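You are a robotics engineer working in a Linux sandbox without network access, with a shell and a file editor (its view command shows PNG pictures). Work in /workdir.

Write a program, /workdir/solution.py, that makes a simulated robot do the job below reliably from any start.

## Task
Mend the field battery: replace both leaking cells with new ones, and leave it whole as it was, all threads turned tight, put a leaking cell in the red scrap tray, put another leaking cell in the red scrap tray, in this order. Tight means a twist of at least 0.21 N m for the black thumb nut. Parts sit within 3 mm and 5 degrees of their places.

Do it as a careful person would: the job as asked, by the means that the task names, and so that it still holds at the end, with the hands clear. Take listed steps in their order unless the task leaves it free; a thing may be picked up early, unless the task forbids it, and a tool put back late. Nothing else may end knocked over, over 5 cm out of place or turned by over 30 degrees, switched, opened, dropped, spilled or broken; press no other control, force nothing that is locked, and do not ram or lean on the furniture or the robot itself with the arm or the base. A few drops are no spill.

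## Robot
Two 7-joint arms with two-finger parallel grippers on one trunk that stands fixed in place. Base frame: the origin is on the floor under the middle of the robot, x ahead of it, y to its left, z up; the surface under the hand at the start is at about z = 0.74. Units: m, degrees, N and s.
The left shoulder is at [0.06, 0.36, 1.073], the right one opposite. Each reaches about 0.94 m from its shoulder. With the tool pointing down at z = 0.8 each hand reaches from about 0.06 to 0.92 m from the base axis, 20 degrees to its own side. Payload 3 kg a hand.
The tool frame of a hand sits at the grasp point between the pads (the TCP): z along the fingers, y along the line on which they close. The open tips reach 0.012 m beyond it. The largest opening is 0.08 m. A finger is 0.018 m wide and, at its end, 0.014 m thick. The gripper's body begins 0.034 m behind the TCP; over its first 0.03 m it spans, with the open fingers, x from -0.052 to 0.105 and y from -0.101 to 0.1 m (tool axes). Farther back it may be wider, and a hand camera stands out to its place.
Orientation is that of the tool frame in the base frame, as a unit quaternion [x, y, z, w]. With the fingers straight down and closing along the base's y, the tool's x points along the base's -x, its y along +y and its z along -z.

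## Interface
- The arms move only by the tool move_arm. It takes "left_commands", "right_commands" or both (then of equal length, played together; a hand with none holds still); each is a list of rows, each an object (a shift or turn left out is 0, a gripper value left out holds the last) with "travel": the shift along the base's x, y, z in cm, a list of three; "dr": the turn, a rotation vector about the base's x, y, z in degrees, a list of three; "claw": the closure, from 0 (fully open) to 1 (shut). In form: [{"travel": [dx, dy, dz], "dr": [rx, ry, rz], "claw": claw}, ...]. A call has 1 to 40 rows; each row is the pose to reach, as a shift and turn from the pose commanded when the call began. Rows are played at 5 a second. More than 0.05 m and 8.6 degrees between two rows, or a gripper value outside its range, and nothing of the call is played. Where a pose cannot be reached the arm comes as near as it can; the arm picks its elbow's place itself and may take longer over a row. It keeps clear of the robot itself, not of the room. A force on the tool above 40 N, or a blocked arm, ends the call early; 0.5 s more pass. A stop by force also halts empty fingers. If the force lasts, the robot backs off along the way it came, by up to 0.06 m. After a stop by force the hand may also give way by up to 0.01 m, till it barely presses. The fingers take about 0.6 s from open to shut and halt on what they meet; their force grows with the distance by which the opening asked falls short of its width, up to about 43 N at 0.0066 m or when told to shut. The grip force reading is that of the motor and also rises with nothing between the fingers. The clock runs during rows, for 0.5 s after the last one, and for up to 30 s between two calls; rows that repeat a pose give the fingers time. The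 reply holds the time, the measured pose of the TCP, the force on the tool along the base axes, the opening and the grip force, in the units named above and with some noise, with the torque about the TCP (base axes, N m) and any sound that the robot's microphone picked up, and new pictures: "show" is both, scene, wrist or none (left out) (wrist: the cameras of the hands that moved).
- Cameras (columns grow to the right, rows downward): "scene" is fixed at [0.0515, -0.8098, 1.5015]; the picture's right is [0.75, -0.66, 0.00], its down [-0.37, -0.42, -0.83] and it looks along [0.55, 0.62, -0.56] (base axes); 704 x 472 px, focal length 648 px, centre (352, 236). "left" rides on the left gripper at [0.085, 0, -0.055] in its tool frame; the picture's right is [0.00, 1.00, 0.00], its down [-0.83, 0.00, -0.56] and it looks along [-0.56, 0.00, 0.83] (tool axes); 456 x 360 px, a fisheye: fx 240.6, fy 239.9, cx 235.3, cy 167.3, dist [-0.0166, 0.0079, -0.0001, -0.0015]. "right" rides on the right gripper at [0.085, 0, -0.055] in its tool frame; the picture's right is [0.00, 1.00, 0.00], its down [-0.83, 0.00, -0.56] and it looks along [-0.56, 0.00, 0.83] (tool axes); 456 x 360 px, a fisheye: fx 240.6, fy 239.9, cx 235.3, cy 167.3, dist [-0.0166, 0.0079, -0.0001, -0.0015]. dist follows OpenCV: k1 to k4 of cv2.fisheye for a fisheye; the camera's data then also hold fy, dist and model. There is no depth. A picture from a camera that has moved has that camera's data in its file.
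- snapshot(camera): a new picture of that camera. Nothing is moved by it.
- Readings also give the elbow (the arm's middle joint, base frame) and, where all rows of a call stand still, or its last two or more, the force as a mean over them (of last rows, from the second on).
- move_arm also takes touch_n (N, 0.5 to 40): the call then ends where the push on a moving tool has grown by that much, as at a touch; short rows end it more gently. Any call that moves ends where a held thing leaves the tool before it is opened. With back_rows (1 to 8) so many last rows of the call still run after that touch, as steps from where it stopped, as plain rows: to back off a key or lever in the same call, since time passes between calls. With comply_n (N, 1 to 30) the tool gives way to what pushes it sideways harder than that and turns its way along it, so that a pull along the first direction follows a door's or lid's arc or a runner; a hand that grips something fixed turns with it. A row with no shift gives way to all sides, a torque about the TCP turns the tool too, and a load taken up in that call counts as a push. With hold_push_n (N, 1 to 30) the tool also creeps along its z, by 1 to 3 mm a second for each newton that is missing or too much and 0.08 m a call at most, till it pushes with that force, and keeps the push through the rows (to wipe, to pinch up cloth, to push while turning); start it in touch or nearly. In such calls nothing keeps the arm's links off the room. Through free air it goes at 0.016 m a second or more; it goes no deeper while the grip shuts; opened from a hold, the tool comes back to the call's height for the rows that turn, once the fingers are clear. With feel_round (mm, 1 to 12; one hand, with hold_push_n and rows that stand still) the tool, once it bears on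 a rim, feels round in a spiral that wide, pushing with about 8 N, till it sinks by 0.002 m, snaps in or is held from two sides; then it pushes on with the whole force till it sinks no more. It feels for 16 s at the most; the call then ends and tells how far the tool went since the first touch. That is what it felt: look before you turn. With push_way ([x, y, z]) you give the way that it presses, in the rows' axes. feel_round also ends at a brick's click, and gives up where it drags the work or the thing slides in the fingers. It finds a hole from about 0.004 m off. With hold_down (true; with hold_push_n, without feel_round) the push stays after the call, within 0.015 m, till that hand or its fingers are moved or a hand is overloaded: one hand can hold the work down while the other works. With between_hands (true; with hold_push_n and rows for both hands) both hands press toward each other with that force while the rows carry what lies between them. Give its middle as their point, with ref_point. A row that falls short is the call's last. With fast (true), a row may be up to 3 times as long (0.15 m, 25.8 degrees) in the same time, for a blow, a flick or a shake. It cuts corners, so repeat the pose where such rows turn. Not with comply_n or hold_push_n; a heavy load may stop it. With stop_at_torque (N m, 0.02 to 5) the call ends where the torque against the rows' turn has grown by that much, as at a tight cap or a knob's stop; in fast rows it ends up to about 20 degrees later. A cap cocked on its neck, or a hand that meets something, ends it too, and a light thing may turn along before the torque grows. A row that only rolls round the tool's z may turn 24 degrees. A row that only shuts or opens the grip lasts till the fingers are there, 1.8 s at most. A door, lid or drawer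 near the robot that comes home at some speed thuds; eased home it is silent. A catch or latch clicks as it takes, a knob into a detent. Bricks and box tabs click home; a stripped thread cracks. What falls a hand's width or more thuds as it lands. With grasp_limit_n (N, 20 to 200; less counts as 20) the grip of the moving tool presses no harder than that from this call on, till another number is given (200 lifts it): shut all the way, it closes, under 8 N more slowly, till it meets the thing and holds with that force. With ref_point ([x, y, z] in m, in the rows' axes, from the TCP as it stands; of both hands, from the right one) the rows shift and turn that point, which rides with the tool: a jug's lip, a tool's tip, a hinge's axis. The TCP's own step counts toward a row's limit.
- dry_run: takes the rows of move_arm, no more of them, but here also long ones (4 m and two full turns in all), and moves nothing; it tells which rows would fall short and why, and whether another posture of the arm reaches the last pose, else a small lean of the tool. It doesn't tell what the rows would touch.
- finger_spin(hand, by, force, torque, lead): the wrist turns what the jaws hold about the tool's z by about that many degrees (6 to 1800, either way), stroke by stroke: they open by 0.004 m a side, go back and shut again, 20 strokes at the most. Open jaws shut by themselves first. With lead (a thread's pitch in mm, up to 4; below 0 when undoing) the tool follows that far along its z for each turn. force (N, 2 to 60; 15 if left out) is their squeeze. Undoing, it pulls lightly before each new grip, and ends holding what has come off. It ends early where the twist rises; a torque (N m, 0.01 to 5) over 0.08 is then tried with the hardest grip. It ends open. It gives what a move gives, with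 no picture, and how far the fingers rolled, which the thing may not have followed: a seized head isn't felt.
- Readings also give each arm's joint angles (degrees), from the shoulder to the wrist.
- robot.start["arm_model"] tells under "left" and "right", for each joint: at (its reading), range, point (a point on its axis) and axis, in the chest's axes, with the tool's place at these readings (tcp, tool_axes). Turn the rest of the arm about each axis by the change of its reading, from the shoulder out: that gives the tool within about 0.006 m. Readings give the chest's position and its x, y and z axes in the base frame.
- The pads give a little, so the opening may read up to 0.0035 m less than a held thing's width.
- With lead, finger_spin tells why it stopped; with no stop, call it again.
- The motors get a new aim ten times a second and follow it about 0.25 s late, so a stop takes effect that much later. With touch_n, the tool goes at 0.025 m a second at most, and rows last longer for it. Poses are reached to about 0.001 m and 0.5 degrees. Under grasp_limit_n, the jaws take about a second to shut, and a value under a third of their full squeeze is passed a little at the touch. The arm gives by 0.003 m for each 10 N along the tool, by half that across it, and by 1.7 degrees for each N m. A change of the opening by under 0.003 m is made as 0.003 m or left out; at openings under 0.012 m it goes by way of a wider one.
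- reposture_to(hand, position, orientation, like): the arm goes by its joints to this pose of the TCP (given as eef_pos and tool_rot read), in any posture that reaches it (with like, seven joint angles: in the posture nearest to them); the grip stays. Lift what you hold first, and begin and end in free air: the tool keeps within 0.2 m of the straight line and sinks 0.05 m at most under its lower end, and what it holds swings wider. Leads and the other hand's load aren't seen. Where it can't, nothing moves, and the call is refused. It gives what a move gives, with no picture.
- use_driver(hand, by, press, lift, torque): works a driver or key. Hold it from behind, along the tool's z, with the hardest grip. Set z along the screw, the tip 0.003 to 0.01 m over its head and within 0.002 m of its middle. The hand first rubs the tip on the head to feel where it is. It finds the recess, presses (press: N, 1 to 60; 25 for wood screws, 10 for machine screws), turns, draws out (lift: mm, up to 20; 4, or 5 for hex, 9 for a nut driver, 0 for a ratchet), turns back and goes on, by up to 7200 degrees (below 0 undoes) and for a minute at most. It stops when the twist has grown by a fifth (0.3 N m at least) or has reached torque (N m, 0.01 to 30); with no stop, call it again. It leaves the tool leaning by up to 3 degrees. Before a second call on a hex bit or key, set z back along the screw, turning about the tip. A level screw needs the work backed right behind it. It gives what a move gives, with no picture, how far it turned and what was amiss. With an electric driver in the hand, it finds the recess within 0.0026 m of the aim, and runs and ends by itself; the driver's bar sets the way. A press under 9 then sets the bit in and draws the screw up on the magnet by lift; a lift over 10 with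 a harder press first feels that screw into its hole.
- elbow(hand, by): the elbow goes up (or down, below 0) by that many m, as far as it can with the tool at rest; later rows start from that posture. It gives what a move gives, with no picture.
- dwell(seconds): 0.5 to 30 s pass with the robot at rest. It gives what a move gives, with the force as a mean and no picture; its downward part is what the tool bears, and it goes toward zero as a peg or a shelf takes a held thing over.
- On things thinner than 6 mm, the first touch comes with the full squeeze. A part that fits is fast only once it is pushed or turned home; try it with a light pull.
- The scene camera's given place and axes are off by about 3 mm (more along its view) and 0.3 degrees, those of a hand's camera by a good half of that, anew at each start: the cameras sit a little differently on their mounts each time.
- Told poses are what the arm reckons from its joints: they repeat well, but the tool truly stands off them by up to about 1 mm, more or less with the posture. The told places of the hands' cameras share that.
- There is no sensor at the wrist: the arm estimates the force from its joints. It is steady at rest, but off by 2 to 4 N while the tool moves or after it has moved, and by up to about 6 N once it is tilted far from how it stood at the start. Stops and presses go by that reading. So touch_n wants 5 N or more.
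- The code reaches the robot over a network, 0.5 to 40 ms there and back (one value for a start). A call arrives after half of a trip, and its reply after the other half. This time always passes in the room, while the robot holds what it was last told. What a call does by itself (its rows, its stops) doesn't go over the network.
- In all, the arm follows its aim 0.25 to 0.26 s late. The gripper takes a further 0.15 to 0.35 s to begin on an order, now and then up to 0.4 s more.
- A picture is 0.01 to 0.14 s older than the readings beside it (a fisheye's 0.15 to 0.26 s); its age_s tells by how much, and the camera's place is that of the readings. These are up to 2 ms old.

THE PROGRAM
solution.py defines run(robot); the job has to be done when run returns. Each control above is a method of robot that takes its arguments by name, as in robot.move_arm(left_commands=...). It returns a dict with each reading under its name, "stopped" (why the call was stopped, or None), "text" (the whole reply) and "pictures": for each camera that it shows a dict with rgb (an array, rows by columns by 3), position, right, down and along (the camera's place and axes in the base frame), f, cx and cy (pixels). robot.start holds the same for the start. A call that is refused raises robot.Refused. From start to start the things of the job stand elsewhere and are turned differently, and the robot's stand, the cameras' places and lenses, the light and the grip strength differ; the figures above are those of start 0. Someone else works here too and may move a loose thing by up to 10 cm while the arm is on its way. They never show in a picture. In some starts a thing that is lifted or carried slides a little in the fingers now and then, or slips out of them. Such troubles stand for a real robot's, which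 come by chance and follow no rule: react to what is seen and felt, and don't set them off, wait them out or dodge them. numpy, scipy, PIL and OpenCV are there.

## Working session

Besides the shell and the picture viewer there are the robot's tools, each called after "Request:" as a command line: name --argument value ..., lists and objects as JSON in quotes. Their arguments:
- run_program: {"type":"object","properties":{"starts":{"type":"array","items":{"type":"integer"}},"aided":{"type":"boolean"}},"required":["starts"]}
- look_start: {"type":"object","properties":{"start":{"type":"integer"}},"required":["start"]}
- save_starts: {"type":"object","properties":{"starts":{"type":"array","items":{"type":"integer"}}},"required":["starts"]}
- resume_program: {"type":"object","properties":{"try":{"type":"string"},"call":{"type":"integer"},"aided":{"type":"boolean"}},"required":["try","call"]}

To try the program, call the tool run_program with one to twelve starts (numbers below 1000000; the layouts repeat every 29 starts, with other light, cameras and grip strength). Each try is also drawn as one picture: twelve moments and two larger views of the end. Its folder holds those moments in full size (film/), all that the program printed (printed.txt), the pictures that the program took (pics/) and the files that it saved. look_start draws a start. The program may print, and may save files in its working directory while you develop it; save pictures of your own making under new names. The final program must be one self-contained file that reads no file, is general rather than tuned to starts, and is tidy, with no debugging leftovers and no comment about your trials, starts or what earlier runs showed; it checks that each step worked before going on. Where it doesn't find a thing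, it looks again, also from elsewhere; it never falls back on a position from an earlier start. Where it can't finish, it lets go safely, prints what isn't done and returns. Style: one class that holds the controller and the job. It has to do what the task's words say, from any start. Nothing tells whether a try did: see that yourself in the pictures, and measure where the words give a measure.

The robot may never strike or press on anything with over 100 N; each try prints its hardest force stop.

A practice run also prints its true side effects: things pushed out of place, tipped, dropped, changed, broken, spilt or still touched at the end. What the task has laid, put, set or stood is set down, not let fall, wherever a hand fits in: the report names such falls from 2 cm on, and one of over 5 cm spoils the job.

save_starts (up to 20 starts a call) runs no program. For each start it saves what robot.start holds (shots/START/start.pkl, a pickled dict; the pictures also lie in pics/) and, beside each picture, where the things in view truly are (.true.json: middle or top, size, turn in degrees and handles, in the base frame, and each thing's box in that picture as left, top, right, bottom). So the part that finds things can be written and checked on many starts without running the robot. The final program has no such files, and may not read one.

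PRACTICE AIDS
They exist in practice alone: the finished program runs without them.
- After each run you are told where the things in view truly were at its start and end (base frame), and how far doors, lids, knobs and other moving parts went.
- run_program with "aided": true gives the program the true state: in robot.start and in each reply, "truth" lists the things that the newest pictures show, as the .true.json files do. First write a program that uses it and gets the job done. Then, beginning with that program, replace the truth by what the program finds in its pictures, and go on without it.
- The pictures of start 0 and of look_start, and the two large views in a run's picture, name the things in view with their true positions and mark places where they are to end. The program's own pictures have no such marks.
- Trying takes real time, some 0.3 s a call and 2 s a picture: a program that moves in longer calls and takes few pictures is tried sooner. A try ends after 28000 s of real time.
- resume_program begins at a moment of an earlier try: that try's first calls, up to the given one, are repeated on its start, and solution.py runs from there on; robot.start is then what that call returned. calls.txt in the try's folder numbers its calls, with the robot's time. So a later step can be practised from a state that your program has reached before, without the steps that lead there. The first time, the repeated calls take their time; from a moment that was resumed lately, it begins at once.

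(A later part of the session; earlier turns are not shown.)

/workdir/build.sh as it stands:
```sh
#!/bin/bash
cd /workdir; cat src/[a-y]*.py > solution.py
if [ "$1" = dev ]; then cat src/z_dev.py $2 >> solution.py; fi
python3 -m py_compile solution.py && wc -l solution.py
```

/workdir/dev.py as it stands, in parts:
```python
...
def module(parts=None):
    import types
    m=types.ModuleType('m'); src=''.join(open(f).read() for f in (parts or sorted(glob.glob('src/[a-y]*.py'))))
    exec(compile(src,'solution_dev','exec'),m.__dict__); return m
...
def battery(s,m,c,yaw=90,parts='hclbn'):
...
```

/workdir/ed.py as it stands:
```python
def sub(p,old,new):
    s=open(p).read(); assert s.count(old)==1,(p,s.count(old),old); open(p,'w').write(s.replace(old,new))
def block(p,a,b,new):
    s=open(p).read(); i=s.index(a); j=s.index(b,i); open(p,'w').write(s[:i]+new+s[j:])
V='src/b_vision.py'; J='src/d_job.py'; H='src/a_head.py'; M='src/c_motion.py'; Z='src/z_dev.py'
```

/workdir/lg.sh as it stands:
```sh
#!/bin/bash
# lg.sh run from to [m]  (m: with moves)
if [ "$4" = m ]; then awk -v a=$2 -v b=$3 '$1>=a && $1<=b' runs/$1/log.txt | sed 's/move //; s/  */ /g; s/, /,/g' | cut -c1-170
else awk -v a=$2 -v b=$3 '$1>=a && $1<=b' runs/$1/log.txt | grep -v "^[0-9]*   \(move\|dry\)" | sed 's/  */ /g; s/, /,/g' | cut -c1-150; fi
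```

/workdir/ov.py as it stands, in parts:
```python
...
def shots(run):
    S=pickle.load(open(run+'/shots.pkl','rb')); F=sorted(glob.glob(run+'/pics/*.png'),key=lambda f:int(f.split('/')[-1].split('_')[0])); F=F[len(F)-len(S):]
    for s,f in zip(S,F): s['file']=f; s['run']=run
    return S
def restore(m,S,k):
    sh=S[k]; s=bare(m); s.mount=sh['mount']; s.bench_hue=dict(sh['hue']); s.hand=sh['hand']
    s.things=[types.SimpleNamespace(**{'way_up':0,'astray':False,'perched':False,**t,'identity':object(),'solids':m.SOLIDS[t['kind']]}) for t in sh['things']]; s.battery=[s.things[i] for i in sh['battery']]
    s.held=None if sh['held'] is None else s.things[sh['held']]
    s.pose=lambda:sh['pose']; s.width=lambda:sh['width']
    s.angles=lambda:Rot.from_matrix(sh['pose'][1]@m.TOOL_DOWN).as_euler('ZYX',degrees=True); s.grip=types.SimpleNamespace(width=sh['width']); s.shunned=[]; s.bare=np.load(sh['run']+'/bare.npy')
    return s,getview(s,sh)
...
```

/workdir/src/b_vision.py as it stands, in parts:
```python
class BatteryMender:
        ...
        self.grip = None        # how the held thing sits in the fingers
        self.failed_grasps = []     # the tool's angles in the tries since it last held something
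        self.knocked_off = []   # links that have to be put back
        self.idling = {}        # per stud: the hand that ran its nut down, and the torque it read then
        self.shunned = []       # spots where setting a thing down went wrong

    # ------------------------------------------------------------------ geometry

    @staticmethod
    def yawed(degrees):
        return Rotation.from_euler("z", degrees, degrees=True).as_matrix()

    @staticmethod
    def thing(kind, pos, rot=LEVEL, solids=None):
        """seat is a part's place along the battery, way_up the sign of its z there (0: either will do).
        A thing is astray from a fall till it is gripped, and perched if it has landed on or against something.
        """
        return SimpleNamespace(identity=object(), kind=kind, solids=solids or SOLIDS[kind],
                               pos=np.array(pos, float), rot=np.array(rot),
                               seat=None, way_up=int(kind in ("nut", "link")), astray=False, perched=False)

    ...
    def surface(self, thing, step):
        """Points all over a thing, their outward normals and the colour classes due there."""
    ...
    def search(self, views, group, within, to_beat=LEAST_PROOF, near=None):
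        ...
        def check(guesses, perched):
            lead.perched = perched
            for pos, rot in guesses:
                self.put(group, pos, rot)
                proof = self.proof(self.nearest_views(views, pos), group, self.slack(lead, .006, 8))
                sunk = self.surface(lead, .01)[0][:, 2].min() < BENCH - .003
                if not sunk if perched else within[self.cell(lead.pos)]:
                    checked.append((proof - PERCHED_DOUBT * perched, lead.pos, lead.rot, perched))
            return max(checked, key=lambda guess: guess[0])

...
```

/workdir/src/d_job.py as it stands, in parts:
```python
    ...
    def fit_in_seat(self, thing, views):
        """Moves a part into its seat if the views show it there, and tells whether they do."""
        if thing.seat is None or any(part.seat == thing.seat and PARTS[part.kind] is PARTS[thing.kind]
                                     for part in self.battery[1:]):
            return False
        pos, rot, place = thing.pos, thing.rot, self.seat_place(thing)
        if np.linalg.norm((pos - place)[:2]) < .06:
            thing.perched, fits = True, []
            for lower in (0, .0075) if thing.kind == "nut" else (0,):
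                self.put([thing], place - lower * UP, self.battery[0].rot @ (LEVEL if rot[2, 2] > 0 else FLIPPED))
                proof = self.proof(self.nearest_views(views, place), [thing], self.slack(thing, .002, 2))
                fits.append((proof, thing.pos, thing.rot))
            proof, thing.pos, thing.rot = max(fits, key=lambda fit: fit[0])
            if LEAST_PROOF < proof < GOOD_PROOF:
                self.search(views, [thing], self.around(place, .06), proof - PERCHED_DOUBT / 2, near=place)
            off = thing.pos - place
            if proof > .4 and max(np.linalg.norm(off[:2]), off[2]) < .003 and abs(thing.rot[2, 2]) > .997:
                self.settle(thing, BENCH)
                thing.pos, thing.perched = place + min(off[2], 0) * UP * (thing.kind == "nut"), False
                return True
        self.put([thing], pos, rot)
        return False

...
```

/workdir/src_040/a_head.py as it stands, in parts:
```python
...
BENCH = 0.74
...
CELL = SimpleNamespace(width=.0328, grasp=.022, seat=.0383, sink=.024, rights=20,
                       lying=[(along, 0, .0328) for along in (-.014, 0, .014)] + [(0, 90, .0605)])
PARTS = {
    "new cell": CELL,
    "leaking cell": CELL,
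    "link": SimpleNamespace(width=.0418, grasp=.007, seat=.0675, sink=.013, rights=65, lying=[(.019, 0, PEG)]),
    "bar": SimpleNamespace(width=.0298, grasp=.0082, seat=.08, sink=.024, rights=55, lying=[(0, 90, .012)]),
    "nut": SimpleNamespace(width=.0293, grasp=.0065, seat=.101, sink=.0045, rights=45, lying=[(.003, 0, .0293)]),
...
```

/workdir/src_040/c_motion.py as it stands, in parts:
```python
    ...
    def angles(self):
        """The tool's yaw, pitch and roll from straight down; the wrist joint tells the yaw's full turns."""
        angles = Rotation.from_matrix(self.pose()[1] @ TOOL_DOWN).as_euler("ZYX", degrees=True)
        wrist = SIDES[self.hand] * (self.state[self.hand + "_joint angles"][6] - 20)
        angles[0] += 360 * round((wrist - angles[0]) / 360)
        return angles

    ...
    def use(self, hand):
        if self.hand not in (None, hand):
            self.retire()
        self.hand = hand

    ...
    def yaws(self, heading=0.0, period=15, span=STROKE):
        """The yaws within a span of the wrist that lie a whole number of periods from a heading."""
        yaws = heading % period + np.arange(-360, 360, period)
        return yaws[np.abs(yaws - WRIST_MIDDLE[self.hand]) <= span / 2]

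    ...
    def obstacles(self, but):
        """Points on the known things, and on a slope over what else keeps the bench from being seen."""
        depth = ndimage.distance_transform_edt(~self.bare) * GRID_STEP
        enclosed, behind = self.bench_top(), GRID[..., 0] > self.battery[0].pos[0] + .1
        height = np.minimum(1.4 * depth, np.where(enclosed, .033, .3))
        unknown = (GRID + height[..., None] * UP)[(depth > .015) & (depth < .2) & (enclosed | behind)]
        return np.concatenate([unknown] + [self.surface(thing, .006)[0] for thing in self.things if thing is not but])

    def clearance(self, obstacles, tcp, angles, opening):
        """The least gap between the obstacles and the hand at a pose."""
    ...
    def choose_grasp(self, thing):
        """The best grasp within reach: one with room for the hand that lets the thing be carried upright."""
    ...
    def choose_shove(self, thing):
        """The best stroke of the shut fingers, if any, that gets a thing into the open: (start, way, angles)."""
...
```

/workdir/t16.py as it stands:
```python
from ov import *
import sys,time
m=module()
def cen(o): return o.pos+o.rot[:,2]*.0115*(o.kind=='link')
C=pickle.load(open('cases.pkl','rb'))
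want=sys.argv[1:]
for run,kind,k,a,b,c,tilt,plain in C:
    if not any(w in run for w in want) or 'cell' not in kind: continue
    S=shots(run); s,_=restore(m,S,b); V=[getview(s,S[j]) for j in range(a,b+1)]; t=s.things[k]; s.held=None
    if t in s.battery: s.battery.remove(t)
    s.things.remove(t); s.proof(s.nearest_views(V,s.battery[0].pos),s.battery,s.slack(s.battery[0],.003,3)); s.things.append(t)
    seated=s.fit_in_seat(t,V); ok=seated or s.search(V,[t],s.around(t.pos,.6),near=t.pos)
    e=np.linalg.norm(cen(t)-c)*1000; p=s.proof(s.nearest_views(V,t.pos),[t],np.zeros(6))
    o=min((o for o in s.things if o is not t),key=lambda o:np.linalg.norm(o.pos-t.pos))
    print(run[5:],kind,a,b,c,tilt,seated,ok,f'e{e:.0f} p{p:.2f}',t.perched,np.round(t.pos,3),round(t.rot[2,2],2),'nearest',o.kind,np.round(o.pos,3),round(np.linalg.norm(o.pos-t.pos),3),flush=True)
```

```bash
cd /workdir; cat > e.py <<'E'
from ed import *
sub(V, """                sunk = self.surface(lead, .01)[0][:, 2].min() < BENCH - .003
                if not sunk if perched else within[self.cell(lead.pos)]:
""", """                if self.has_room(lead, others) if perched else within[self.cell(lead.pos)]:
""")
sub(V, """    @staticmethod
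    def cell(points):
""", """    def has_room(self, part, others):
        \"\"\"Whether a part, as it has been fitted, is neither in the bench nor in the place of one of its like.\"\"\"
        return self.surface(part, .01)[0][:, 2].min() > BENCH - .003 and not any(
            self.alike(part, other) and np.linalg.norm(other.pos - part.pos) < .02 for other in others)

    @staticmethod
    def alike(part, other):
        return PARTS[part.kind] is PARTS.get(other.kind)

    @staticmethod
    def cell(points):
""")
sub(J, """        if thing.seat is None or any(part.seat == thing.seat and PARTS[part.kind] is PARTS[thing.kind]
                                     for part in self.battery[1:]):
""", """        if thing.seat is None or any(part.seat == thing.seat and self.alike(thing, part) for part in self.battery):
""")
E
python3 e.py; ./build.sh dev; python3 t16.py 025_start20 025_start24 036_start28; ./lg.sh 025_start24 0 2000 | grep -n -A22 "recover" | head -60
```

```text
1664 solution.py
025_start20 leaking cell 89 96 [0.363, 0.493, 0.77] 0 False True e2 p0.83 False [0.364 0.494 0.771] 1.0 nearest leaking cell [0.497 0.512 0.77 ] 0.134
025_start20 leaking cell 101 108 [0.329, 0.464, 0.757] 90 False True e3 p0.77 False [0.33  0.467 0.756] 0.0 nearest leaking cell [0.497 0.51  0.77 ] 0.174
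025_start20 new cell 123 130 [0.585, 0.074, 0.778] 0 True True e1 p0.56 False [0.585 0.073 0.778] 1.0 nearest holder [0.585 0.05  0.74 ] 0.045
025_start20 leaking cell 176 183 [0.376, 0.601, 0.77] 180 False True e2 p0.77 False [0.378 0.6   0.771] 1.0 nearest tray [0.456 0.348 0.76 ] 0.264
025_start24 leaking cell 58 65 [0.685, -0.023, 0.778] 180 True True e1 p0.65 False [ 0.684 -0.023  0.778] -1.0 nearest holder [0.684 0.    0.74 ] 0.045
036_start28 new cell 52 59 [0.69, 0.063, 0.757] 90 False True e1 p0.64 False [0.691 0.063 0.757] 0.0 nearest new cell [0.586 0.07  0.778] 0.108
036_start28 new cell 66 73 [0.737, 0.383, 0.77] 0 False True e1 p0.83 False [0.737 0.382 0.77 ] 1.0 nearest tray [0.518 0.298 0.76 ] 0.235
37:90 recover nut [right] t157.7
38-95 look #16
39-98 look #17
40-101 look #18
41-104 look #19
42-107 look #20
43-109 look #21
44-113 look #22
45-115 look #23
46-115 fit holder 0.64 at [0.6846,0.0008,0.74] h89.9 up 1.0 moved [0.1,0.1,0.0] 
47-115 fit tray 0.35 at [0.6995,0.3076,0.76] h125.5 up 1.0 moved [-0.7,0.6,0.0] err [6.5,5.6,0.0] tilt 0
48-115 fit new cell 0.63 at [0.6431,-0.2663,0.7757] h0.0 up -1.0 moved [-3.8,1.3,3.2] err [0.1,-0.3,-0.3] tilt 180
49-115 fit new cell 0.65 at [0.8106,-0.2841,0.7698] h0.0 up 1.0 moved [-1.1,0.7,-2.5] err [-0.4,-0.1,-0.2] tilt 0
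50-115 seated nut False err [-14.8,-1.0,120.2] tilt 0
51-115 search nut True 0.81 [0.6354,-0.1393,0.7475] up 1.00 err [-0.6,0.7,-0.5] tilt 0 2.5s
52-116 take nut [right] t191.5
53-117 grasp [0.0,0.0,10.0] [180.0,40.0,0.0] w0.0293 o0.053 easy False merit 0.014 0.8s
54-120 look #24
55-120 fit nut 1.00 at [0.6354,-0.1394,0.7475] h0.0 up 1.0 moved [0.1,-0.1,0.0] err [-0.6,0.6,-0.5] tilt 0
56-120 search nut False 1.00 [0.6354,-0.1394,0.7475] up 1.00 err [-0.6,0.6,-0.5] tilt 0 0.2s
57-123 look #25
58-123 fit nut 0.98 at [0.6356,-0.1395,0.7475] h0.0 up 1.0 moved [0.1,-0.1,0.0] err [-0.4,0.5,-0.5] tilt 0
59-123 search nut False 0.96 [0.6356,-0.1395,0.7475] up 1.00 err [-0.4,0.5,-0.5] tilt 0 0.2s
--
111:238 recover link [left] t390.6
112-244 look #42
113-247 look #43
114-250 look #44
115-253 look #45
116-256 look #46
117-258 look #47
118-262 look #48
119-264 look #49
120-264 fit holder 0.49 at [0.6847,0.0,0.74] h89.8 up 1.0 moved [-0.4,1.3,0.0] 
121-264 fit bar 0.70 at [0.5132,-0.0477,0.746] h89.6 up 1.0 moved [1.0,0.4,0.0] err [0.2,0.3,0.0] tilt 0
122-264 fit nut 0.85 at [0.5757,0.1606,0.7475] h-20.3 up 1.0 moved [-0.9,1.1,0.0] err [0.7,0.6,-0.5] tilt 0
123-264 fit tray 0.46 at [0.6967,0.3087,0.76] h126.1 up 1.0 moved [-2.7,1.0,0.0] err [3.7,6.7,0.0] tilt 0
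124-264 fit new cell 0.62 at [0.6425,-0.2663,0.7753] h0.0 up -1.0 moved [-0.6,-0.0,-0.4] err [-0.5,-0.3,-0.7] tilt 180
125-264 fit new cell 0.68 at [0.8102,-0.2841,0.7702] h0.0 up 1.0 moved [-0.3,-0.1,0.4] err [-0.8,-0.1,0.2] tilt 0
126-264 fit nut 0.86 at [0.5921,-0.1437,0.7475] h-0.5 up 1.0 moved [0.4,0.1,0.0] err [0.1,0.3,-0.5] tilt 0
127-264 fit link 0.69 at [0.6846,0.0001,0.8069] h89.1 up 1.0 moved [-0.1,0.1,-0.6] err [-0.4,0.2,-0.6] tilt 0
128-264 seated link True err [-0.3,0.0,-0.0] tilt 0
129-264 take link [left] t425.9
130-265 grasp [0.0,0.0,7.0] [-90.0,0.0,0.0] w0.0418 o0.066 easy True merit 0.067 0.0s
131-268 look #50
132-268 fit holder 0.79 at [0.6847,-0.0007,0.74] h89.9 up 1.0 moved [-0.0,-0.7,0.0] 
133-268 fit link 0.86 at [0.6847,-0.0006,0.8075] h89.1 up 1.0 moved [-0.0,0.1,0.0] err [-0.3,-0.6,-0.0] tilt 0
--
156:298 recover leaking cell [left] t469.3
157-304 look #58
158-307 look #59
159-310 look #60
160-313 look #61
161-316 look #62
162-318 look #63
163-322 look #64
164-324 look #65
165-324 fit holder 0.69 at [0.6844,0.0003,0.74] h89.9 up 1.0 moved [-0.5,1.8,0.0] 
166-324 fit bar 0.73 at [0.5126,-0.0473,0.746] h89.7 up 1.0 moved [-0.6,0.4,0.0] err [-0.4,0.7,0.0] tilt 0
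167-324 fit nut 0.84 at [0.5745,0.1603,0.7475] h-20.3 up 1.0 moved [-1.2,-0.3,0.0] err [-0.5,0.3,-0.5] tilt 0
```

```bash
cd /workdir; cp solution.py /tmp/sol_bench.py; (OMP_NUM_THREADS=1 OPENBLAS_NUM_THREADS=1 python3 t15.py run all 0 > v/b0.txt 2>&1 &) ; (OMP_NUM_THREADS=1 OPENBLAS_NUM_THREADS=1 python3 t15.py run all 1 > v/b1.txt 2>&1 &); grep -n "DROP\|!! \|shove\|search\|grasp " runs/041_start38/log.txt | tail -70 | cut -c1-170
```

```text
639:485 search holder False 0.48 [0.5854, 0.0007, 0.74] up 1.00  1.0s
653:494 search bar False 0.93 [0.4159, -0.0002, 0.746] up 1.00 err [-0.1, -0.2, 0.0] tilt 0 0.3s
654:495   grasp [0.0, 0.0, 8.0] [-91.0, 0.0, 0.0] w0.0298 o0.054 gap 0.039 easy True merit 0.077 0.0s
659:498 search bar False 0.99 [0.4164, -0.0002, 0.746] up 1.00 err [0.4, -0.2, 0.0] tilt 0 0.2s
664:501 search bar False 0.93 [0.4164, -0.0012, 0.746] up 1.00 err [0.4, -1.2, 0.0] tilt 0 0.4s
690:518   grasp [0.0, 0.0, 6.0] [-75.0, 0.0, 0.0] w0.0293 o0.053 gap 0.031 easy True merit 0.080 0.1s
779:591   grasp [0.0, 0.0, 6.0] [15.0, 0.0, 0.0] w0.0293 o0.053 gap 0.022 easy True merit 0.075 0.2s
865:661   grasp [0.0, 0.0, 6.0] [90.0, 0.0, 0.0] w0.0293 o0.053 gap 0.012 easy True merit 0.062 0.2s
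920:709   grasp [0.0, 0.0, 6.0] [-90.0, 0.0, 0.0] w0.0293 o0.053 gap 0.012 easy True merit 0.064 0.2s
962:744   grasp [0.0, 0.0, 22.0] [-75.0, 0.0, 0.0] w0.0328 o0.057 gap 0.084 easy True merit 0.080 0.1s
982:757 search tray False 0.48 [0.7096, 0.234, 0.76] up 1.00 err [-0.4, -1.0, 0.0] tilt 0 0.2s
991:765 search leaking cell False 0.46 [0.7041, 0.2092, 0.7745] up -1.00 err [0.1, 1.2, 0.5] tilt 180 0.0s
994:767   grasp [0.0, 0.0, 22.0] [-165.0, 0.0, 0.0] w0.0328 o0.057 gap 0.020 easy True merit 0.070 0.3s
1015:782 DROP leaking cell at [0.121, 0.127, 0.18] from battery
1017:783 !! scrap: the leaking cell slipped out of the fingers
1044:808 search leaking cell True 0.75 [0.6462, 0.119, 0.7565] up 0.00 err [1.2, -1.0, 0.5] tilt 90 2.6s
1047:810   grasp [11.0, -8.0, 2.0] [-37.0, 25.0, 0.0] w0.0328 o0.057 gap -0.008 easy False merit -0.204 1.9s
1052:813 search leaking cell False 0.76 [0.6464, 0.1187, 0.7565] up 0.00 err [1.4, -1.3, 0.5] tilt 90 0.2s
1057:816 search leaking cell False 0.69 [0.6467, 0.1183, 0.7565] up 0.00 err [1.7, -1.7, 0.5] tilt 90 0.3s
1059:817 !! take: something is in the way to the leaking cell
1087:843 search leaking cell True 0.72 [0.6462, 0.1187, 0.7565] up 0.00 err [1.2, -0.3, 0.5] tilt 90 2.8s
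1090:845   grasp [11.0, -8.0, 2.0] [-217.0, -25.0, 0.0] w0.0328 o0.057 gap -0.008 easy False merit -0.200 1.9s
1095:848 search leaking cell False 0.75 [0.6463, 0.1184, 0.7565] up 0.00 err [1.3, -0.6, 0.5] tilt 90 0.2s
1100:851 search leaking cell False 0.63 [0.6465, 0.1184, 0.7565] up 0.00 err [1.5, -0.6, 0.5] tilt 90 0.3s
1102:852 !! take: something is in the way to the leaking cell
1130:878 search leaking cell True 0.76 [0.6461, 0.1188, 0.7565] up 0.00 err [1.1, -0.2, 0.5] tilt 90 2.8s
1133:880   grasp [11.0, -8.0, 2.0] [-37.0, 25.0, 0.0] w0.0328 o0.057 gap -0.008 easy False merit -0.216 1.8s
1138:883 search leaking cell False 0.75 [0.6463, 0.1183, 0.7565] up 0.00 err [1.3, -0.7, 0.5] tilt 90 0.3s
1143:886 search leaking cell False 0.78 [0.647, 0.1182, 0.7565] up 0.00 err [2.0, -0.8, 0.5] tilt 90 0.3s
1145:887 !! take: something is in the way to the leaking cell
1173:913 search leaking cell True 0.74 [0.6464, 0.1188, 0.7565] up 0.00 err [1.4, -0.2, 0.5] tilt 90 2.7s
1176:915   grasp [11.0, -8.0, 2.0] [-217.0, -25.0, 0.0] w0.0328 o0.057 gap -0.008 easy False merit -0.215 1.4s
1181:918 search leaking cell False 0.77 [0.6465, 0.1183, 0.7565] up 0.00 err [1.5, -0.7, 0.5] tilt 90 0.2s
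1186:921 search leaking cell False 0.73 [0.6457, 0.1187, 0.7565] up 0.00 err [0.7, -0.3, 0.5] tilt 90 0.3s
1188:922 !! take: something is in the way to the leaking cell
1216:948 search leaking cell True 0.79 [0.6467, 0.1183, 0.7565] up 0.00 err [1.7, -0.7, 0.5] tilt 90 1.9s
1219:950   grasp [11.0, -8.0, 2.0] [-37.0, 25.0, 0.0] w0.0328 o0.057 gap -0.008 easy False merit -0.237 1.8s
1224:953 search leaking cell False 0.74 [0.6461, 0.1184, 0.7565] up 0.00 err [1.1, -0.6, 0.5] tilt 90 0.2s
1229:956 search leaking cell False 0.81 [0.6468, 0.118, 0.7565] up 0.00 err [1.8, -1.0, 0.5] tilt 90 0.3s
1231:957 !! take: something is in the way to the leaking cell
1259:983 search leaking cell True 0.78 [0.6465, 0.1188, 0.7565] up 0.00 err [1.5, -0.2, 0.5] tilt 90 2.4s
1262:985   grasp [11.0, -8.0, 2.0] [-217.0, -25.0, 0.0] w0.0328 o0.057 gap -0.008 easy False merit -0.233 1.8s
1267:988 search leaking cell False 0.71 [0.647, 0.1199, 0.7565] up 0.00 err [2.0, 0.9, 0.5] tilt 90 0.3s
1272:991 search leaking cell False 0.47 [0.6449, 0.1215, 0.7565] up 0.00 err [-0.1, 2.5, 0.5] tilt 90 0.3s
1274:992 !! take: something is in the way to the leaking cell
1301:1016 search leaking cell True 0.78 [0.6483, 0.1198, 0.7565] up 0.00 err [3.3, 0.8, 0.5] tilt 90 2.8s
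1304:1018   grasp [11.0, -8.0, 2.0] [-37.0, 25.0, 0.0] w0.0328 o0.057 gap -0.008 easy False merit -0.261 1.2s
1309:1021 search leaking cell False 0.78 [0.6485, 0.1186, 0.7565] up 0.00 err [3.5, -0.4, 0.5] tilt 90 0.2s
1314:1024 search leaking cell False 0.74 [0.6497, 0.1184, 0.7565] up 0.00 err [4.7, -0.6, 0.5] tilt 90 0.2s
1316:1025 !! take: something is in the way to the leaking cell
1343:1049 search leaking cell True 0.76 [0.6475, 0.1198, 0.7565] up 0.00 err [2.5, 0.8, 0.5] tilt 90 2.3s
1346:1051   grasp [11.0, -8.0, 2.0] [-217.0, -25.0, 0.0] w0.0328 o0.057 gap -0.008 easy False merit -0.259 1.7s
1351:1054 search leaking cell False 0.72 [0.6469, 0.1199, 0.7565] up 0.00 err [1.9, 0.9, 0.5] tilt 90 0.2s
1356:1057 search leaking cell False 0.52 [0.6451, 0.1209, 0.7565] up 0.00 err [0.1, 1.9, 0.5] tilt 90 0.2s
1358:1058 !! take: something is in the way to the leaking cell
1385:1082 search leaking cell True 0.79 [0.6476, 0.1198, 0.7565] up 0.00 err [2.6, 0.8, 0.5] tilt 90 2.3s
1388:1084   grasp [11.0, -8.0, 6.0] [-36.0, 25.0, 0.0] w0.0328 o0.057 gap -0.007 easy False merit -0.269 1.7s
1393:1087 search leaking cell False 0.80 [0.6483, 0.1188, 0.7565] up 0.00 err [3.3, -0.2, 0.5] tilt 90 0.2s
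1398:1090 search leaking cell False 0.75 [0.6485, 0.1182, 0.7565] up 0.00 err [3.5, -0.8, 0.5] tilt 90 0.2s
1400:1091 !! take: something is in the way to the leaking cell
1427:1115 search leaking cell True 0.77 [0.6478, 0.12, 0.7565] up 0.00 err [2.8, 1.0, 0.5] tilt 90 1.8s
1430:1117   grasp [11.0, -8.0, 6.0] [-216.0, -25.0, 0.0] w0.0328 o0.057 gap -0.007 easy False merit -0.276 1.8s
1435:1120 search leaking cell False 0.69 [0.6468, 0.1198, 0.7565] up 0.00 err [1.8, 0.8, 0.5] tilt 90 0.3s
1440:1123 search leaking cell False 0.65 [0.6457, 0.1201, 0.7565] up 0.00 err [0.7, 1.1, 0.5] tilt 90 0.3s
1442:1124 !! take: something is in the way to the leaking cell
1469:1148 search leaking cell True 0.80 [0.6477, 0.1201, 0.7565] up 0.00 err [2.7, 1.1, 0.5] tilt 90 2.4s
1472:1150   grasp [11.0, -8.0, 2.0] [-37.0, 25.0, 0.0] w0.0328 o0.057 gap -0.008 easy False merit -0.291 1.7s
1477:1153 search leaking cell False 0.84 [0.6483, 0.1186, 0.7565] up 0.00 err [3.3, -0.4, 0.5] tilt 90 0.2s
1482:1156 search leaking cell False 0.80 [0.6486, 0.1184, 0.7565] up 0.00 err [3.6, -0.6, 0.5] tilt 90 0.3s
1484:1157 !! take: something is in the way to the leaking cell
```

```bash
cd /workdir; ./lg.sh 041_start38 783 820 m | cut -c1-150 | tail -42; cat ov.py | head -70; cat t11.py
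```

```text
788 look #146
790 l t1178.5 13r [-1.99,2.01,0.03] -> [0.7055,0.143,0.9298] [-89.7,0.2,0.0] F[-0.9,-0.1,-0.9] T-0.13 w0.0799 j7 -52.0 
791 look #147
793 l t1181.6 13r [-1.96,-1.95,0.02] -> [0.6859,0.124,0.9302] [0.0,-0.2,0.0] F[1.8,1.5,-0.3] T-0.07 w0.0799 j7 33.0 
794 look #148
796 l t1184.8 13r [2.0,-2.05,-0.02] -> [0.7059,0.1035,0.9296] [89.7,0.0,0.2] F[0.7,0.5,-1.6] T-0.05 w0.0799 j7 117.2 
797 look #149
798 l t1185.5 1r [] 0.0 -> [0.7059,0.1036,0.9296] [89.6,0.0,0.2] F[0.8,0.4,-1.5] T-0.05 w0.0799 j7 117.1 
799 l t1188.6 13r [-20.59,11.64,15.04] -> [0.4998,0.2196,1.0812] [0.2,20.0,-0.1] F[1.0,-0.9,-1.0] T-0.21 w0.0799 j7 12.9 
800 look #150
801 l t1190.2 5r [14.02,4.04,-6.12] -> [0.6398,0.26,1.0193] [-0.1,0.1,-0.0] F[-0.3,1.2,0.7] T0.02 w0.0799 j7 14.1 
802 look #151
803 l t1192.7 10r [-25.98,22.0,0.07] -> [0.3803,0.4796,1.0201] [-0.1,-0.1,0.0] F[0.7,-0.4,-2.3] T0.01 w0.0799 j7 -24.4 
804 r t1194.0 1r [] 0.0 -> [0.3794,-0.4796,1.0199] [0.2,-0.2,-0.3] F[-0.9,0.3,0.6] T0.1 w0.0796 j7 -17.5 
805 r t1196.3 9r [12.06,25.96,6.01] -> [0.5002,-0.2199,1.0799] [-0.2,19.9,0.1] F[-1.2,0.6,0.2] T0.17 w0.0796 j7 13.4 
806 look #152
807 r t1197.9 5r [13.98,-4.01,-5.99] -> [0.6394,-0.2604,1.0198] [0.2,0.5,-0.2] F[-1.5,-0.3,-0.5] T0.17 w0.0796 j7 11.5 
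808 look #153
808 fit holder 0.62 at [0.5857,-0.0009,0.74] h89.6 up 1.0 moved [-0.3,1.9,0.0] 
808 fit leaking cell 0.63 at [0.7038,0.2082,0.7745] h0.8 up -1.0 moved [-0.3,-1.0,0.0] err [-0.2,-0.8,0.5] tilt 180
808 fit tray 0.45 at [0.7108,0.2388,0.76] h77.3 up 1.0 moved [-0.2,6.4,0.0] 
808 seated leaking cell False err [1.9,-85.5,122.6] tilt 180
808 search leaking cell True 0.75 [0.6462,0.119,0.7565] up 0.00 err [1.2,-1.0,0.5] tilt 90 2.6s
809 r t1204.7 10r [-25.94,-21.96,0.02] -> [0.3799,-0.4797,1.0206] [-0.1,-0.1,0.1] F[-1.2,-0.6,-0.6] T-0.14 w0.0796 j7 -17.8 
809 take leaking cell [left] t1204.7
810 grasp [11.0,-8.0,2.0] [-37.0,25.0,0.0] w0.0328 o0.057 gap -0.008 easy False merit -0.204 1.9s
811 l t1209.9 14r [27.66,-36.94,-14.5] -> [0.657,0.1105,0.8744] [-36.9,24.9,0.3] F[2.7,0.2,1.0] T-0.08 w0.0799 j7 -1.3 
812 l t1211.0 1r [] 0.2899999999999999 -> [0.6569,0.1106,0.8757] [-36.9,24.9,0.3] F[3.1,1.0,0.2] T-0.06 w0.0571 j7 -1.3 
813 look #154
813 fit leaking cell 0.75 at [0.6464,0.1187,0.7565] h51.8 up 0.0 moved [0.2,-0.3,0.0] err [1.4,-1.3,0.5] tilt 90
813 search leaking cell False 0.76 [0.6464,0.1187,0.7565] up 0.00 err [1.4,-1.3,0.5] tilt 90 0.2s
814 l t1212.3 2r [0.05,-0.05,0.0] -> [0.658,0.1102,0.8754] [-38.1,24.9,-0.1] F[2.7,-0.3,-0.4] T-0.05 w0.0571 j7 -2.4 
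815 l t1216.4 18r [-0.06,-0.01,-8.89] {'touch_n': 8} -> [0.6568,0.11,0.7859] [-38.1,24.9,-0.1] F[2.3,-2.0,0.8] T0.05 w0.0571 j7 -1.4 
816 look #155
816 fit leaking cell 0.70 at [0.6467,0.1183,0.7565] h51.7 up 0.0 moved [0.3,-0.4,0.0] err [1.7,-1.7,0.5] tilt 90
816 search leaking cell False 0.69 [0.6467,0.1183,0.7565] up 0.00 err [1.7,-1.7,0.5] tilt 90 0.3s
817 l t1218.5 6r [0.09,-0.04,-2.74] {'touch_n': 8} -> [0.6607,0.1107,0.7705] [-38.6,24.8,-1.6] F[1.9,-2.1,-1.9] T0.0 w0.0571 j7 -2.5 ["stopped in row 
817 !! take: something is in the way to the leaking cell
817 recover leaking cell [left] t1218.5
818 l t1219.2 1r [] 0.28625 -> [0.6608,0.1105,0.7708] [-38.7,24.7,-1.4] F[1.3,-3.4,-1.7] T-0.06 w0.0571 j7 -2.4 
819 l t1220.7 4r [0.0,0.0,10.43] -> [0.6604,0.1111,0.8746] [-38.5,24.7,-1.3] F[1.8,-1.1,-1.4] T0.01 w0.0571 j7 -3.8 
820 l t1221.8 1r [] 0.0 -> [0.6604,0.1111,0.8746] [-38.7,24.7,-1.4] F[1.8,-1.2,-1.4] T0.01 w0.0799 j7 -3.8 
# python3 ov.py RUN out.png cols zoom shot... : overlays of the model as it stood when the NEXT picture was taken (or 'p' suffix: prior)
from dev import *
import sys,types
def shots(run):
    S=pickle.load(open(run+'/shots.pkl','rb')); F=sorted(glob.glob(run+'/pics/*.png'),key=lambda f:int(f.split('/')[-1].split('_')[0])); F=F[len(F)-len(S):]
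    for s,f in zip(S,F): s['file']=f; s['run']=run
    return S
def restore(m,S,k):
    sh=S[k]; s=bare(m); s.mount=sh['mount']; s.bench_hue=dict(sh['hue']); s.hand=sh['hand']
    s.things=[types.SimpleNamespace(**{'way_up':0,'astray':False,'perched':False,**t,'identity':object(),'solids':m.SOLIDS[t['kind']]}) for t in sh['things']]; s.battery=[s.things[i] for i in sh['battery']]
    s.held=None if sh['held'] is None else s.things[sh['held']]
    s.pose=lambda:sh['pose']; s.width=lambda:sh['width']
    s.angles=lambda:Rot.from_matrix(sh['pose'][1]@m.TOOL_DOWN).as_euler('ZYX',degrees=True); s.grip=types.SimpleNamespace(width=sh['width']); s.shunned=[]; s.bare=np.load(sh['run']+'/bare.npy')
    return s,getview(s,sh)
def getview(s,sh): return s.make_view(load(sh['file']),sh['hand'],*sh['pose'],sh['width'])
if __name__=='__main__':
    m=module(); run=sys.argv[1]; S=shots(run); ims=[]; z=float(sys.argv[4])
    for a in sys.argv[5:]:
        k=int(a.rstrip('cr')); s,v=restore(m,S,k)
        im=cv2.resize(paint(v),None,fx=2,fy=2) if a.endswith('c') else overlay(s,v,[] if a.endswith('r') else [[t] for t in s.things if np.linalg.norm(t.pos-v.eye)<.45])
        im=cv2.resize(im,None,fx=z/2,fy=z/2,interpolation=cv2.INTER_AREA); cv2.putText(im,a,(5,20),0,.6,(255,255,0),2); ims.append(im)
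    sheet(ims,sys.argv[2],int(sys.argv[3]))
import solution as S, numpy as np, time
class R: start={}; Refused=Exception
class T(S.Res):
    def exp(self):
        self.can_reach=lambda *a: True
        link = [t for t in self.all("link", True) if t.rot[2, 2] < 0][0]
        for k in range(3):
            t=time.time(); c=self.choose_shove(link); print(link.pos.round(3), [np.round(x,3) for x in c] if c else c, time.time()-t)
            if c: link.pos=link.pos+.07*c[1]
import os; os.makedirs('/tmp/o',exist_ok=True); os.chdir('/tmp/o'); T(R).run()
```

```bash
cd /workdir; python3 ov.py runs/041_start38 v/a.png 2 1.5 148 149r 151 154
```

```text
(no output)
```

View /workdir/v/a.png

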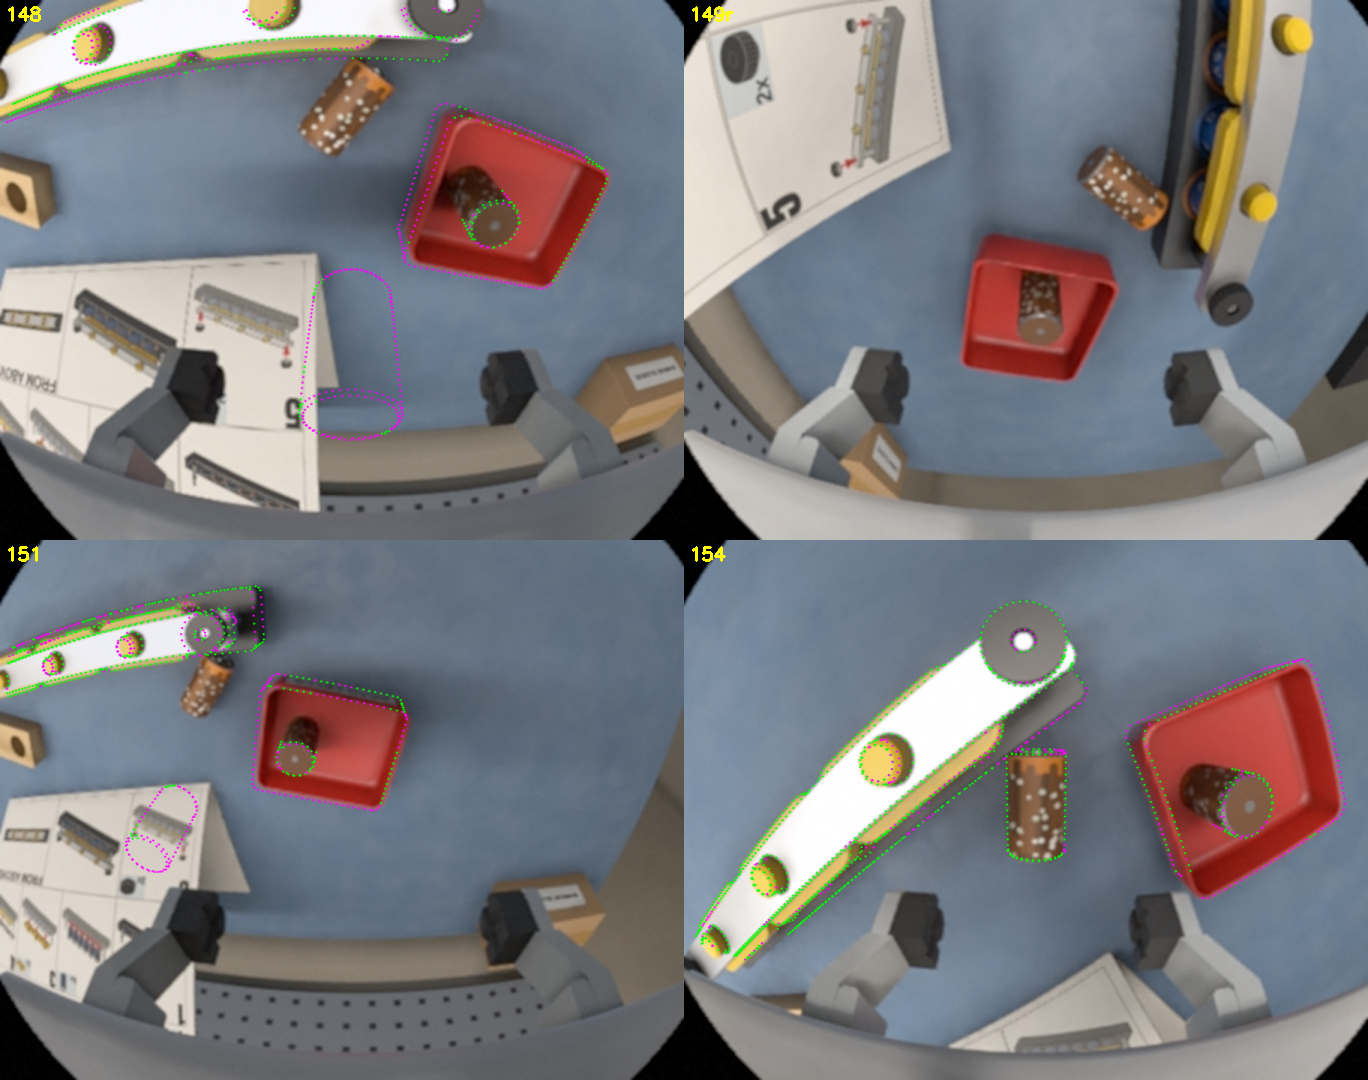

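```bash
cd /workdir; cat > t17.py <<'E'
from ov import *
import sys,time
m=module()
S=shots('runs/041_start38'); s,v=restore(m,S,154)
t=[t for t in s.things if t.kind=='leaking cell' and t.astray][0]
s.can_reach=lambda *a: True
s.failed_grasps=[]
for k in range(3):
    t0=time.time(); c=s.choose_shove(t); print(t.pos.round(3),[np.round(x,3) for x in c] if c else c,time.time()-t0)
    g=s.choose_grasp(t); print('grasp',g.angles,round(g.gap,4))
    if not c: break
    t.pos=t.pos+.07*c[1]
ob=s.obstacles(t); ob=ob[np.linalg.norm(ob-t.pos,axis=1)<.35]
import matplotlib; matplotlib.use('Agg'); import matplotlib.pyplot as P
P.figure(figsize=(8,8)); P.scatter(ob[:,1],ob[:,0],c=ob[:,2]-.74,s=5,vmax=.12); p=s.surface(t,.008)[0]; P.scatter(p[:,1],p[:,0],c='r',s=4); P.gca().set_aspect(1); P.gca().invert_xaxis(); P.colorbar(); P.savefig('v/a.png')
E
python3 t17.py; cat v/b0.txt v/b1.txt
```

```text
[0.646 0.119 0.756] None 3.546006917953491
grasp [-37.11836451  25.           0.        ] -0.0084
024_start15 new cell 46 53 [0.779, -0.125, 0.77] 0  True e57 tilt 90 p0.58Traceback (most recent call last):
  File "/workdir/t17.py", line 14, in <module>
    import matplotlib; matplotlib.use('Agg'); import matplotlib.pyplot as P
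    ^^^^^^^^^^^^^^^^^
ModuleNotFoundError: No module named 'matplotlib'
```

```bash
cd /workdir; cat > t17.py <<'E'
from ov import *
import sys,time
from scipy.spatial import cKDTree
from itertools import product
m=module()
S=shots('runs/041_start38'); s,v=restore(m,S,154)
thing=t=[t for t in s.things if t.kind=='leaking cell' and t.astray][0]
self=s
obstacles, points = self.obstacles(thing), self.surface(thing, .008)[0]
obstacles = obstacles[np.linalg.norm(obstacles - thing.pos, axis=1) < .35]
nearby, inland = cKDTree(obstacles[:, :2]), self.inland()
for h in range(0,360,10):
    way=self.yawed(h)[:,0]
    rooms = [nearby.query((points + far * way)[:, :2])[0].min() for far in (0, .02, .05, .08)]
    rear = np.array([*thing.pos[:2], .76]) + ((points - thing.pos) @ way).min() * way
    best=max((min(self.clearance(obstacles, rear-back*way + far * way, a, 0) for far in (0, .09)),back,tuple(a)) for back,*a in product((.014,.035),self.yaws(h,45),(0,-25,25),[0]))
    print(h,np.round(rooms,3),round(inland[self.cell(thing.pos + .08 * way)],3),np.round(best[0],3),best[1:])
im=np.full((800,800,3),255,np.uint8)
for p in obstacles[np.argsort(obstacles[:,2])]:
    c=int(min((p[2]-.74)/.12,1)*255); cv2.circle(im,(int(400-(p[1]-t.pos[1])*1200),int(400-(p[0]-t.pos[0])*1200)),2,(255-c,c,0),-1)
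for p in points: cv2.circle(im,(int(400-(p[1]-t.pos[1])*1200),int(400-(p[0]-t.pos[0])*1200)),2,(0,0,255),-1)
cv2.imwrite('v/a.png',im)
E
python3 t17.py
```

```text
0 [0.    0.02  0.03  0.023] 0.136 -0.018 (0.014, (np.int64(0), 25, 0))
10 [0.    0.02  0.021 0.01 ] 0.147 -0.018 (0.014, (np.int64(-170), -25, 0))
20 [0.    0.019 0.014 0.   ] 0.158 -0.019 (0.014, (np.int64(20), 25, 0))
30 [0.    0.017 0.007 0.   ] 0.175 -0.016 (0.014, (np.int64(-15), 25, 0))
40 [0.    0.015 0.002 0.   ] 0.187 -0.017 (0.014, (np.int64(-5), 25, 0))
50 [0.    0.013 0.001 0.   ] 0.204 -0.018 (0.014, (np.int64(5), 25, 0))
60 [0.    0.01  0.001 0.   ] 0.215 -0.013 (0.035, (np.int64(15), 25, 0))
70 [0.    0.007 0.001 0.   ] 0.226 -0.015 (0.035, (np.int64(25), 25, 0))
80 [0.    0.004 0.001 0.   ] 0.238 -0.016 (0.014, (np.int64(-190), 0, 0))
90 [0.    0.002 0.001 0.   ] 0.249 -0.011 (0.035, (np.int64(-180), 0, 0))
100 [0.    0.001 0.001 0.001] 0.26 -0.015 (0.035, (np.int64(-170), 0, 0))
110 [0.    0.001 0.001 0.   ] 0.266 -0.014 (0.035, (np.int64(20), 25, 0))
120 [0. 0. 0. 0.] 0.272 -0.009 (0.035, (np.int64(30), 25, 0))
130 [0.    0.001 0.    0.   ] 0.277 -0.01 (0.035, (np.int64(40), 25, 0))
140 [0. 0. 0. 0.] 0.272 -0.015 (0.035, (np.int64(50), 25, 0))
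150 [0. 0. 0. 0.] 0.272 -0.013 (0.035, (np.int64(15), 25, 0))
160 [0. 0. 0. 0.] 0.269 -0.014 (0.035, (np.int64(25), 25, 0))
170 [0.    0.001 0.    0.   ] 0.264 -0.015 (0.035, (np.int64(35), 25, 0))
180 [0. 0. 0. 0.] 0.255 -0.009 (0.035, (np.int64(-180), -25, 0))
190 [0. 0. 0. 0.] 0.247 -0.016 (0.035, (np.int64(10), 25, 0))
200 [0. 0. 0. 0.] 0.24 -0.019 (0.035, (np.int64(20), 25, 0))
210 [0. 0. 0. 0.] 0.229 -0.013 (0.035, (np.int64(-15), 25, 0))
220 [0. 0. 0. 0.] 0.215 -0.017 (0.035, (np.int64(-5), 25, 0))
230 [0. 0. 0. 0.] 0.205 -0.017 (0.014, (np.int64(5), 25, 0))
240 [0. 0. 0. 0.] 0.187 -0.013 (0.014, (np.int64(15), 25, 0))
250 [0. 0. 0. 0.] 0.177 -0.015 (0.014, (np.int64(25), 25, 0))
260 [0.    0.001 0.    0.   ] 0.162 -0.015 (0.035, (np.int64(-190), 0, 0))
270 [0.    0.001 0.001 0.002] 0.147 -0.011 (0.014, (np.int64(-180), 0, 0))
280 [0.    0.004 0.009 0.014] 0.132 -0.018 (0.014, (np.int64(-170), 0, 0))
290 [0.    0.007 0.017 0.028] 0.125 -0.018 (0.014, (np.int64(-25), 25, 0))
300 [0.    0.01  0.025 0.04 ] 0.115 -0.015 (0.014, (np.int64(30), 25, 0))
310 [0.    0.013 0.032 0.052] 0.114 -0.012 (0.014, (np.int64(-185), -25, 0))
320 [0.    0.015 0.038 0.046] 0.113 -0.016 (0.014, (np.int64(50), 25, 0))
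330 [0.    0.017 0.043 0.038] 0.119 -0.019 (0.014, (np.int64(15), 25, 0))
340 [0.    0.019 0.047 0.032] 0.119 -0.017 (0.014, (np.int64(25), 25, 0))
350 [0.    0.02  0.038 0.033] 0.124 -0.02 (0.014, (np.int64(-10), 25, 0))
```

View /workdir/v/a.png

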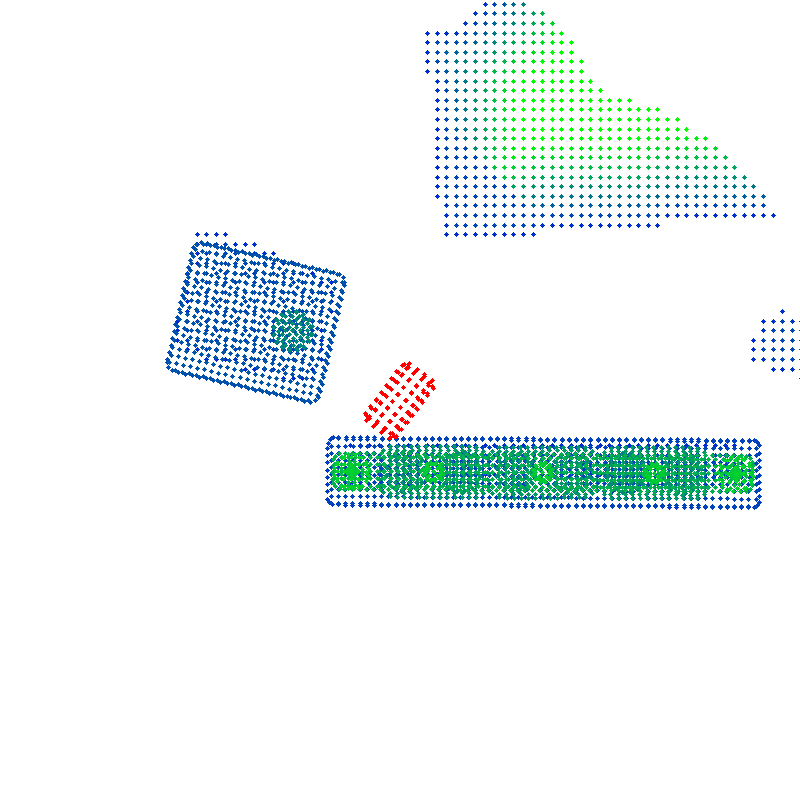

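```bash
cd /workdir; cat > t17.py <<'E'
from ov import *
import sys,time
from scipy.spatial import cKDTree
from itertools import product
m=module()
S=shots('runs/041_start38'); s,v=restore(m,S,154)
thing=t=[t for t in s.things if t.kind=='leaking cell' and t.astray][0]
self=s
s.can_reach=lambda *a: True
s.failed_grasps=[]
for sk in (0,15,20,25,30,40):
  for al in (.014,.02):
    m.CELL.lying=[(a,k,.0328) for a in (-al,al) for k in (-sk,sk)]
    g=s.choose_grasp(t); print(sk,al,g.angles.round(),g.opening,round(g.gap,4),round(g.merit,3))
obstacles, points = self.obstacles(thing), self.surface(thing, .008)[0]
obstacles = obstacles[np.linalg.norm(obstacles - thing.pos, axis=1) < .35]
for h in range(260,360,10):
    way=self.yawed(h)[:,0]; side=self.yawed(h)[:,1]
    rear = np.array([*thing.pos[:2], .76]) + ((points - thing.pos) @ way).min() * way
    best=max((min(self.clearance(obstacles, rear-back*way +o*side+z*m.UP+ far * way, a, 0) for far in (0, .09)),back,o,z,tuple(map(int,a))) for back,o,z,*a in product((.014,),(-.012,0,.012),(0,.007),self.yaws(h,45),(0,-25,25),[0]))
    print(h,np.round(best[0],3),best[1:])
E
python3 t17.py; cat v/b0.txt v/b1.txt
```

```text
0 0.014 [-37.  25.   0.] 0.0568 -0.0084 -0.203
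0 0.02 [-37.  20.   0.] 0.0568 -0.0076 -0.188
15 0.014 [-202.  -25.    0.] 0.0568 -0.0077 -0.206
15 0.02 [-202.  -20.    0.] 0.0568 -0.0063 -0.245
20 0.014 [-197.    0.    0.] 0.0568 -0.0082 -0.281
20 0.02 [-197.    5.    0.] 0.0568 -0.0074 -0.264
25 0.014 [-192.    0.    0.] 0.0568 -0.0063 -0.239
25 0.02 [-192.    5.    0.] 0.0568 -0.0071 -0.249
30 0.014 [-187.    0.    0.] 0.0568 -0.0062 -0.229
30 0.02 [-187.    5.    0.] 0.0568 -0.0058 -0.222
40 0.014 [-177.   -5.    0.] 0.0568 -0.0008 -0.125
40 0.02 [-177.   -5.    0.] 0.0568 0.0011 -0.084
260 -0.008 (0.014, 0.012, 0.007, (-190, 0, 0))
270 -0.005 (0.014, 0.012, 0.007, (-180, 0, 0))
280 -0.007 (0.014, 0.012, 0.007, (-170, 0, 0))
290 -0.013 (0.014, 0, 0.007, (20, 25, 0))
300 -0.008 (0.014, 0.012, 0.007, (-195, -25, 0))
310 -0.011 (0.014, 0, 0.007, (-185, -25, 0))
320 -0.013 (0.014, 0.012, 0.007, (5, 25, 0))
330 -0.013 (0.014, -0.012, 0.007, (15, 25, 0))
340 -0.016 (0.014, 0, 0.007, (25, 25, 0))
350 -0.017 (0.014, 0, 0.007, (-10, 25, 0))
024_start15 new cell 46 53 [0.779, -0.125, 0.77] 0  True e57 tilt 90 p0.58
041_start32 bar 50 57 [0.529, -0.036, 0.782] 2  True e18 tilt 5 p0.65
```

```bash
cd /workdir; sleep 100; cat v/b0.txt v/b1.txt; ./build.sh; awk 'length>120{print FILENAME":"FNR": "length}' solution.py; python3 - <<'E'
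import ast,re
src=open('/workdir/solution.py').read(); T=ast.parse(src)
names=[t.id for n in T.body if isinstance(n,ast.Assign) for x in n.targets for t in ast.walk(x) if isinstance(t,ast.Name)]
print([n for n in names if len(re.findall(r'\b'+n+r'\b',src))<2])
C=[n for n in T.body if isinstance(n,ast.ClassDef)][0]
print([f.name for f in C.body if isinstance(f,ast.FunctionDef) and len(re.findall(r'\.'+f.name+r'\b',src))<1])
E
python3 -m pyflakes solution.py 2>&1 | head
```

```text
024_start15 new cell 46 53 [0.779, -0.125, 0.77] 0  True e57 tilt 90 p0.58
041_start35 nut 16 23 [0.415, -0.097, 0.748] 180  False e182 tilt 0 p0.06
041_start37 new cell 64 71 [0.683, 0.027, 0.778] 0  False e79 tilt 0 p0.01
041_start37 new cell 162 169 [0.763, 0.258, 0.77] 0  False e29 tilt 0 p0.02
46 bad 4 202
041_start32 bar 50 57 [0.529, -0.036, 0.782] 2  True e18 tilt 5 p0.65
041_start37 nut 21 28 [0.579, 0.099, 0.748] 0  True e5 tilt 0 p0.39
041_start37 new cell 98 105 [0.691, 0.036, 0.794] 19  True e6 tilt 18 p0.45
041_start37 link 201 208 [0.687, 0.01, 0.819] 0  True e9 tilt 1 p0.52
45 bad 4 213
1545 solution.py
solution.py:891: 121
solution.py:1075: 121
[]
['__init__']
python3.13: No module named pyflakes
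```

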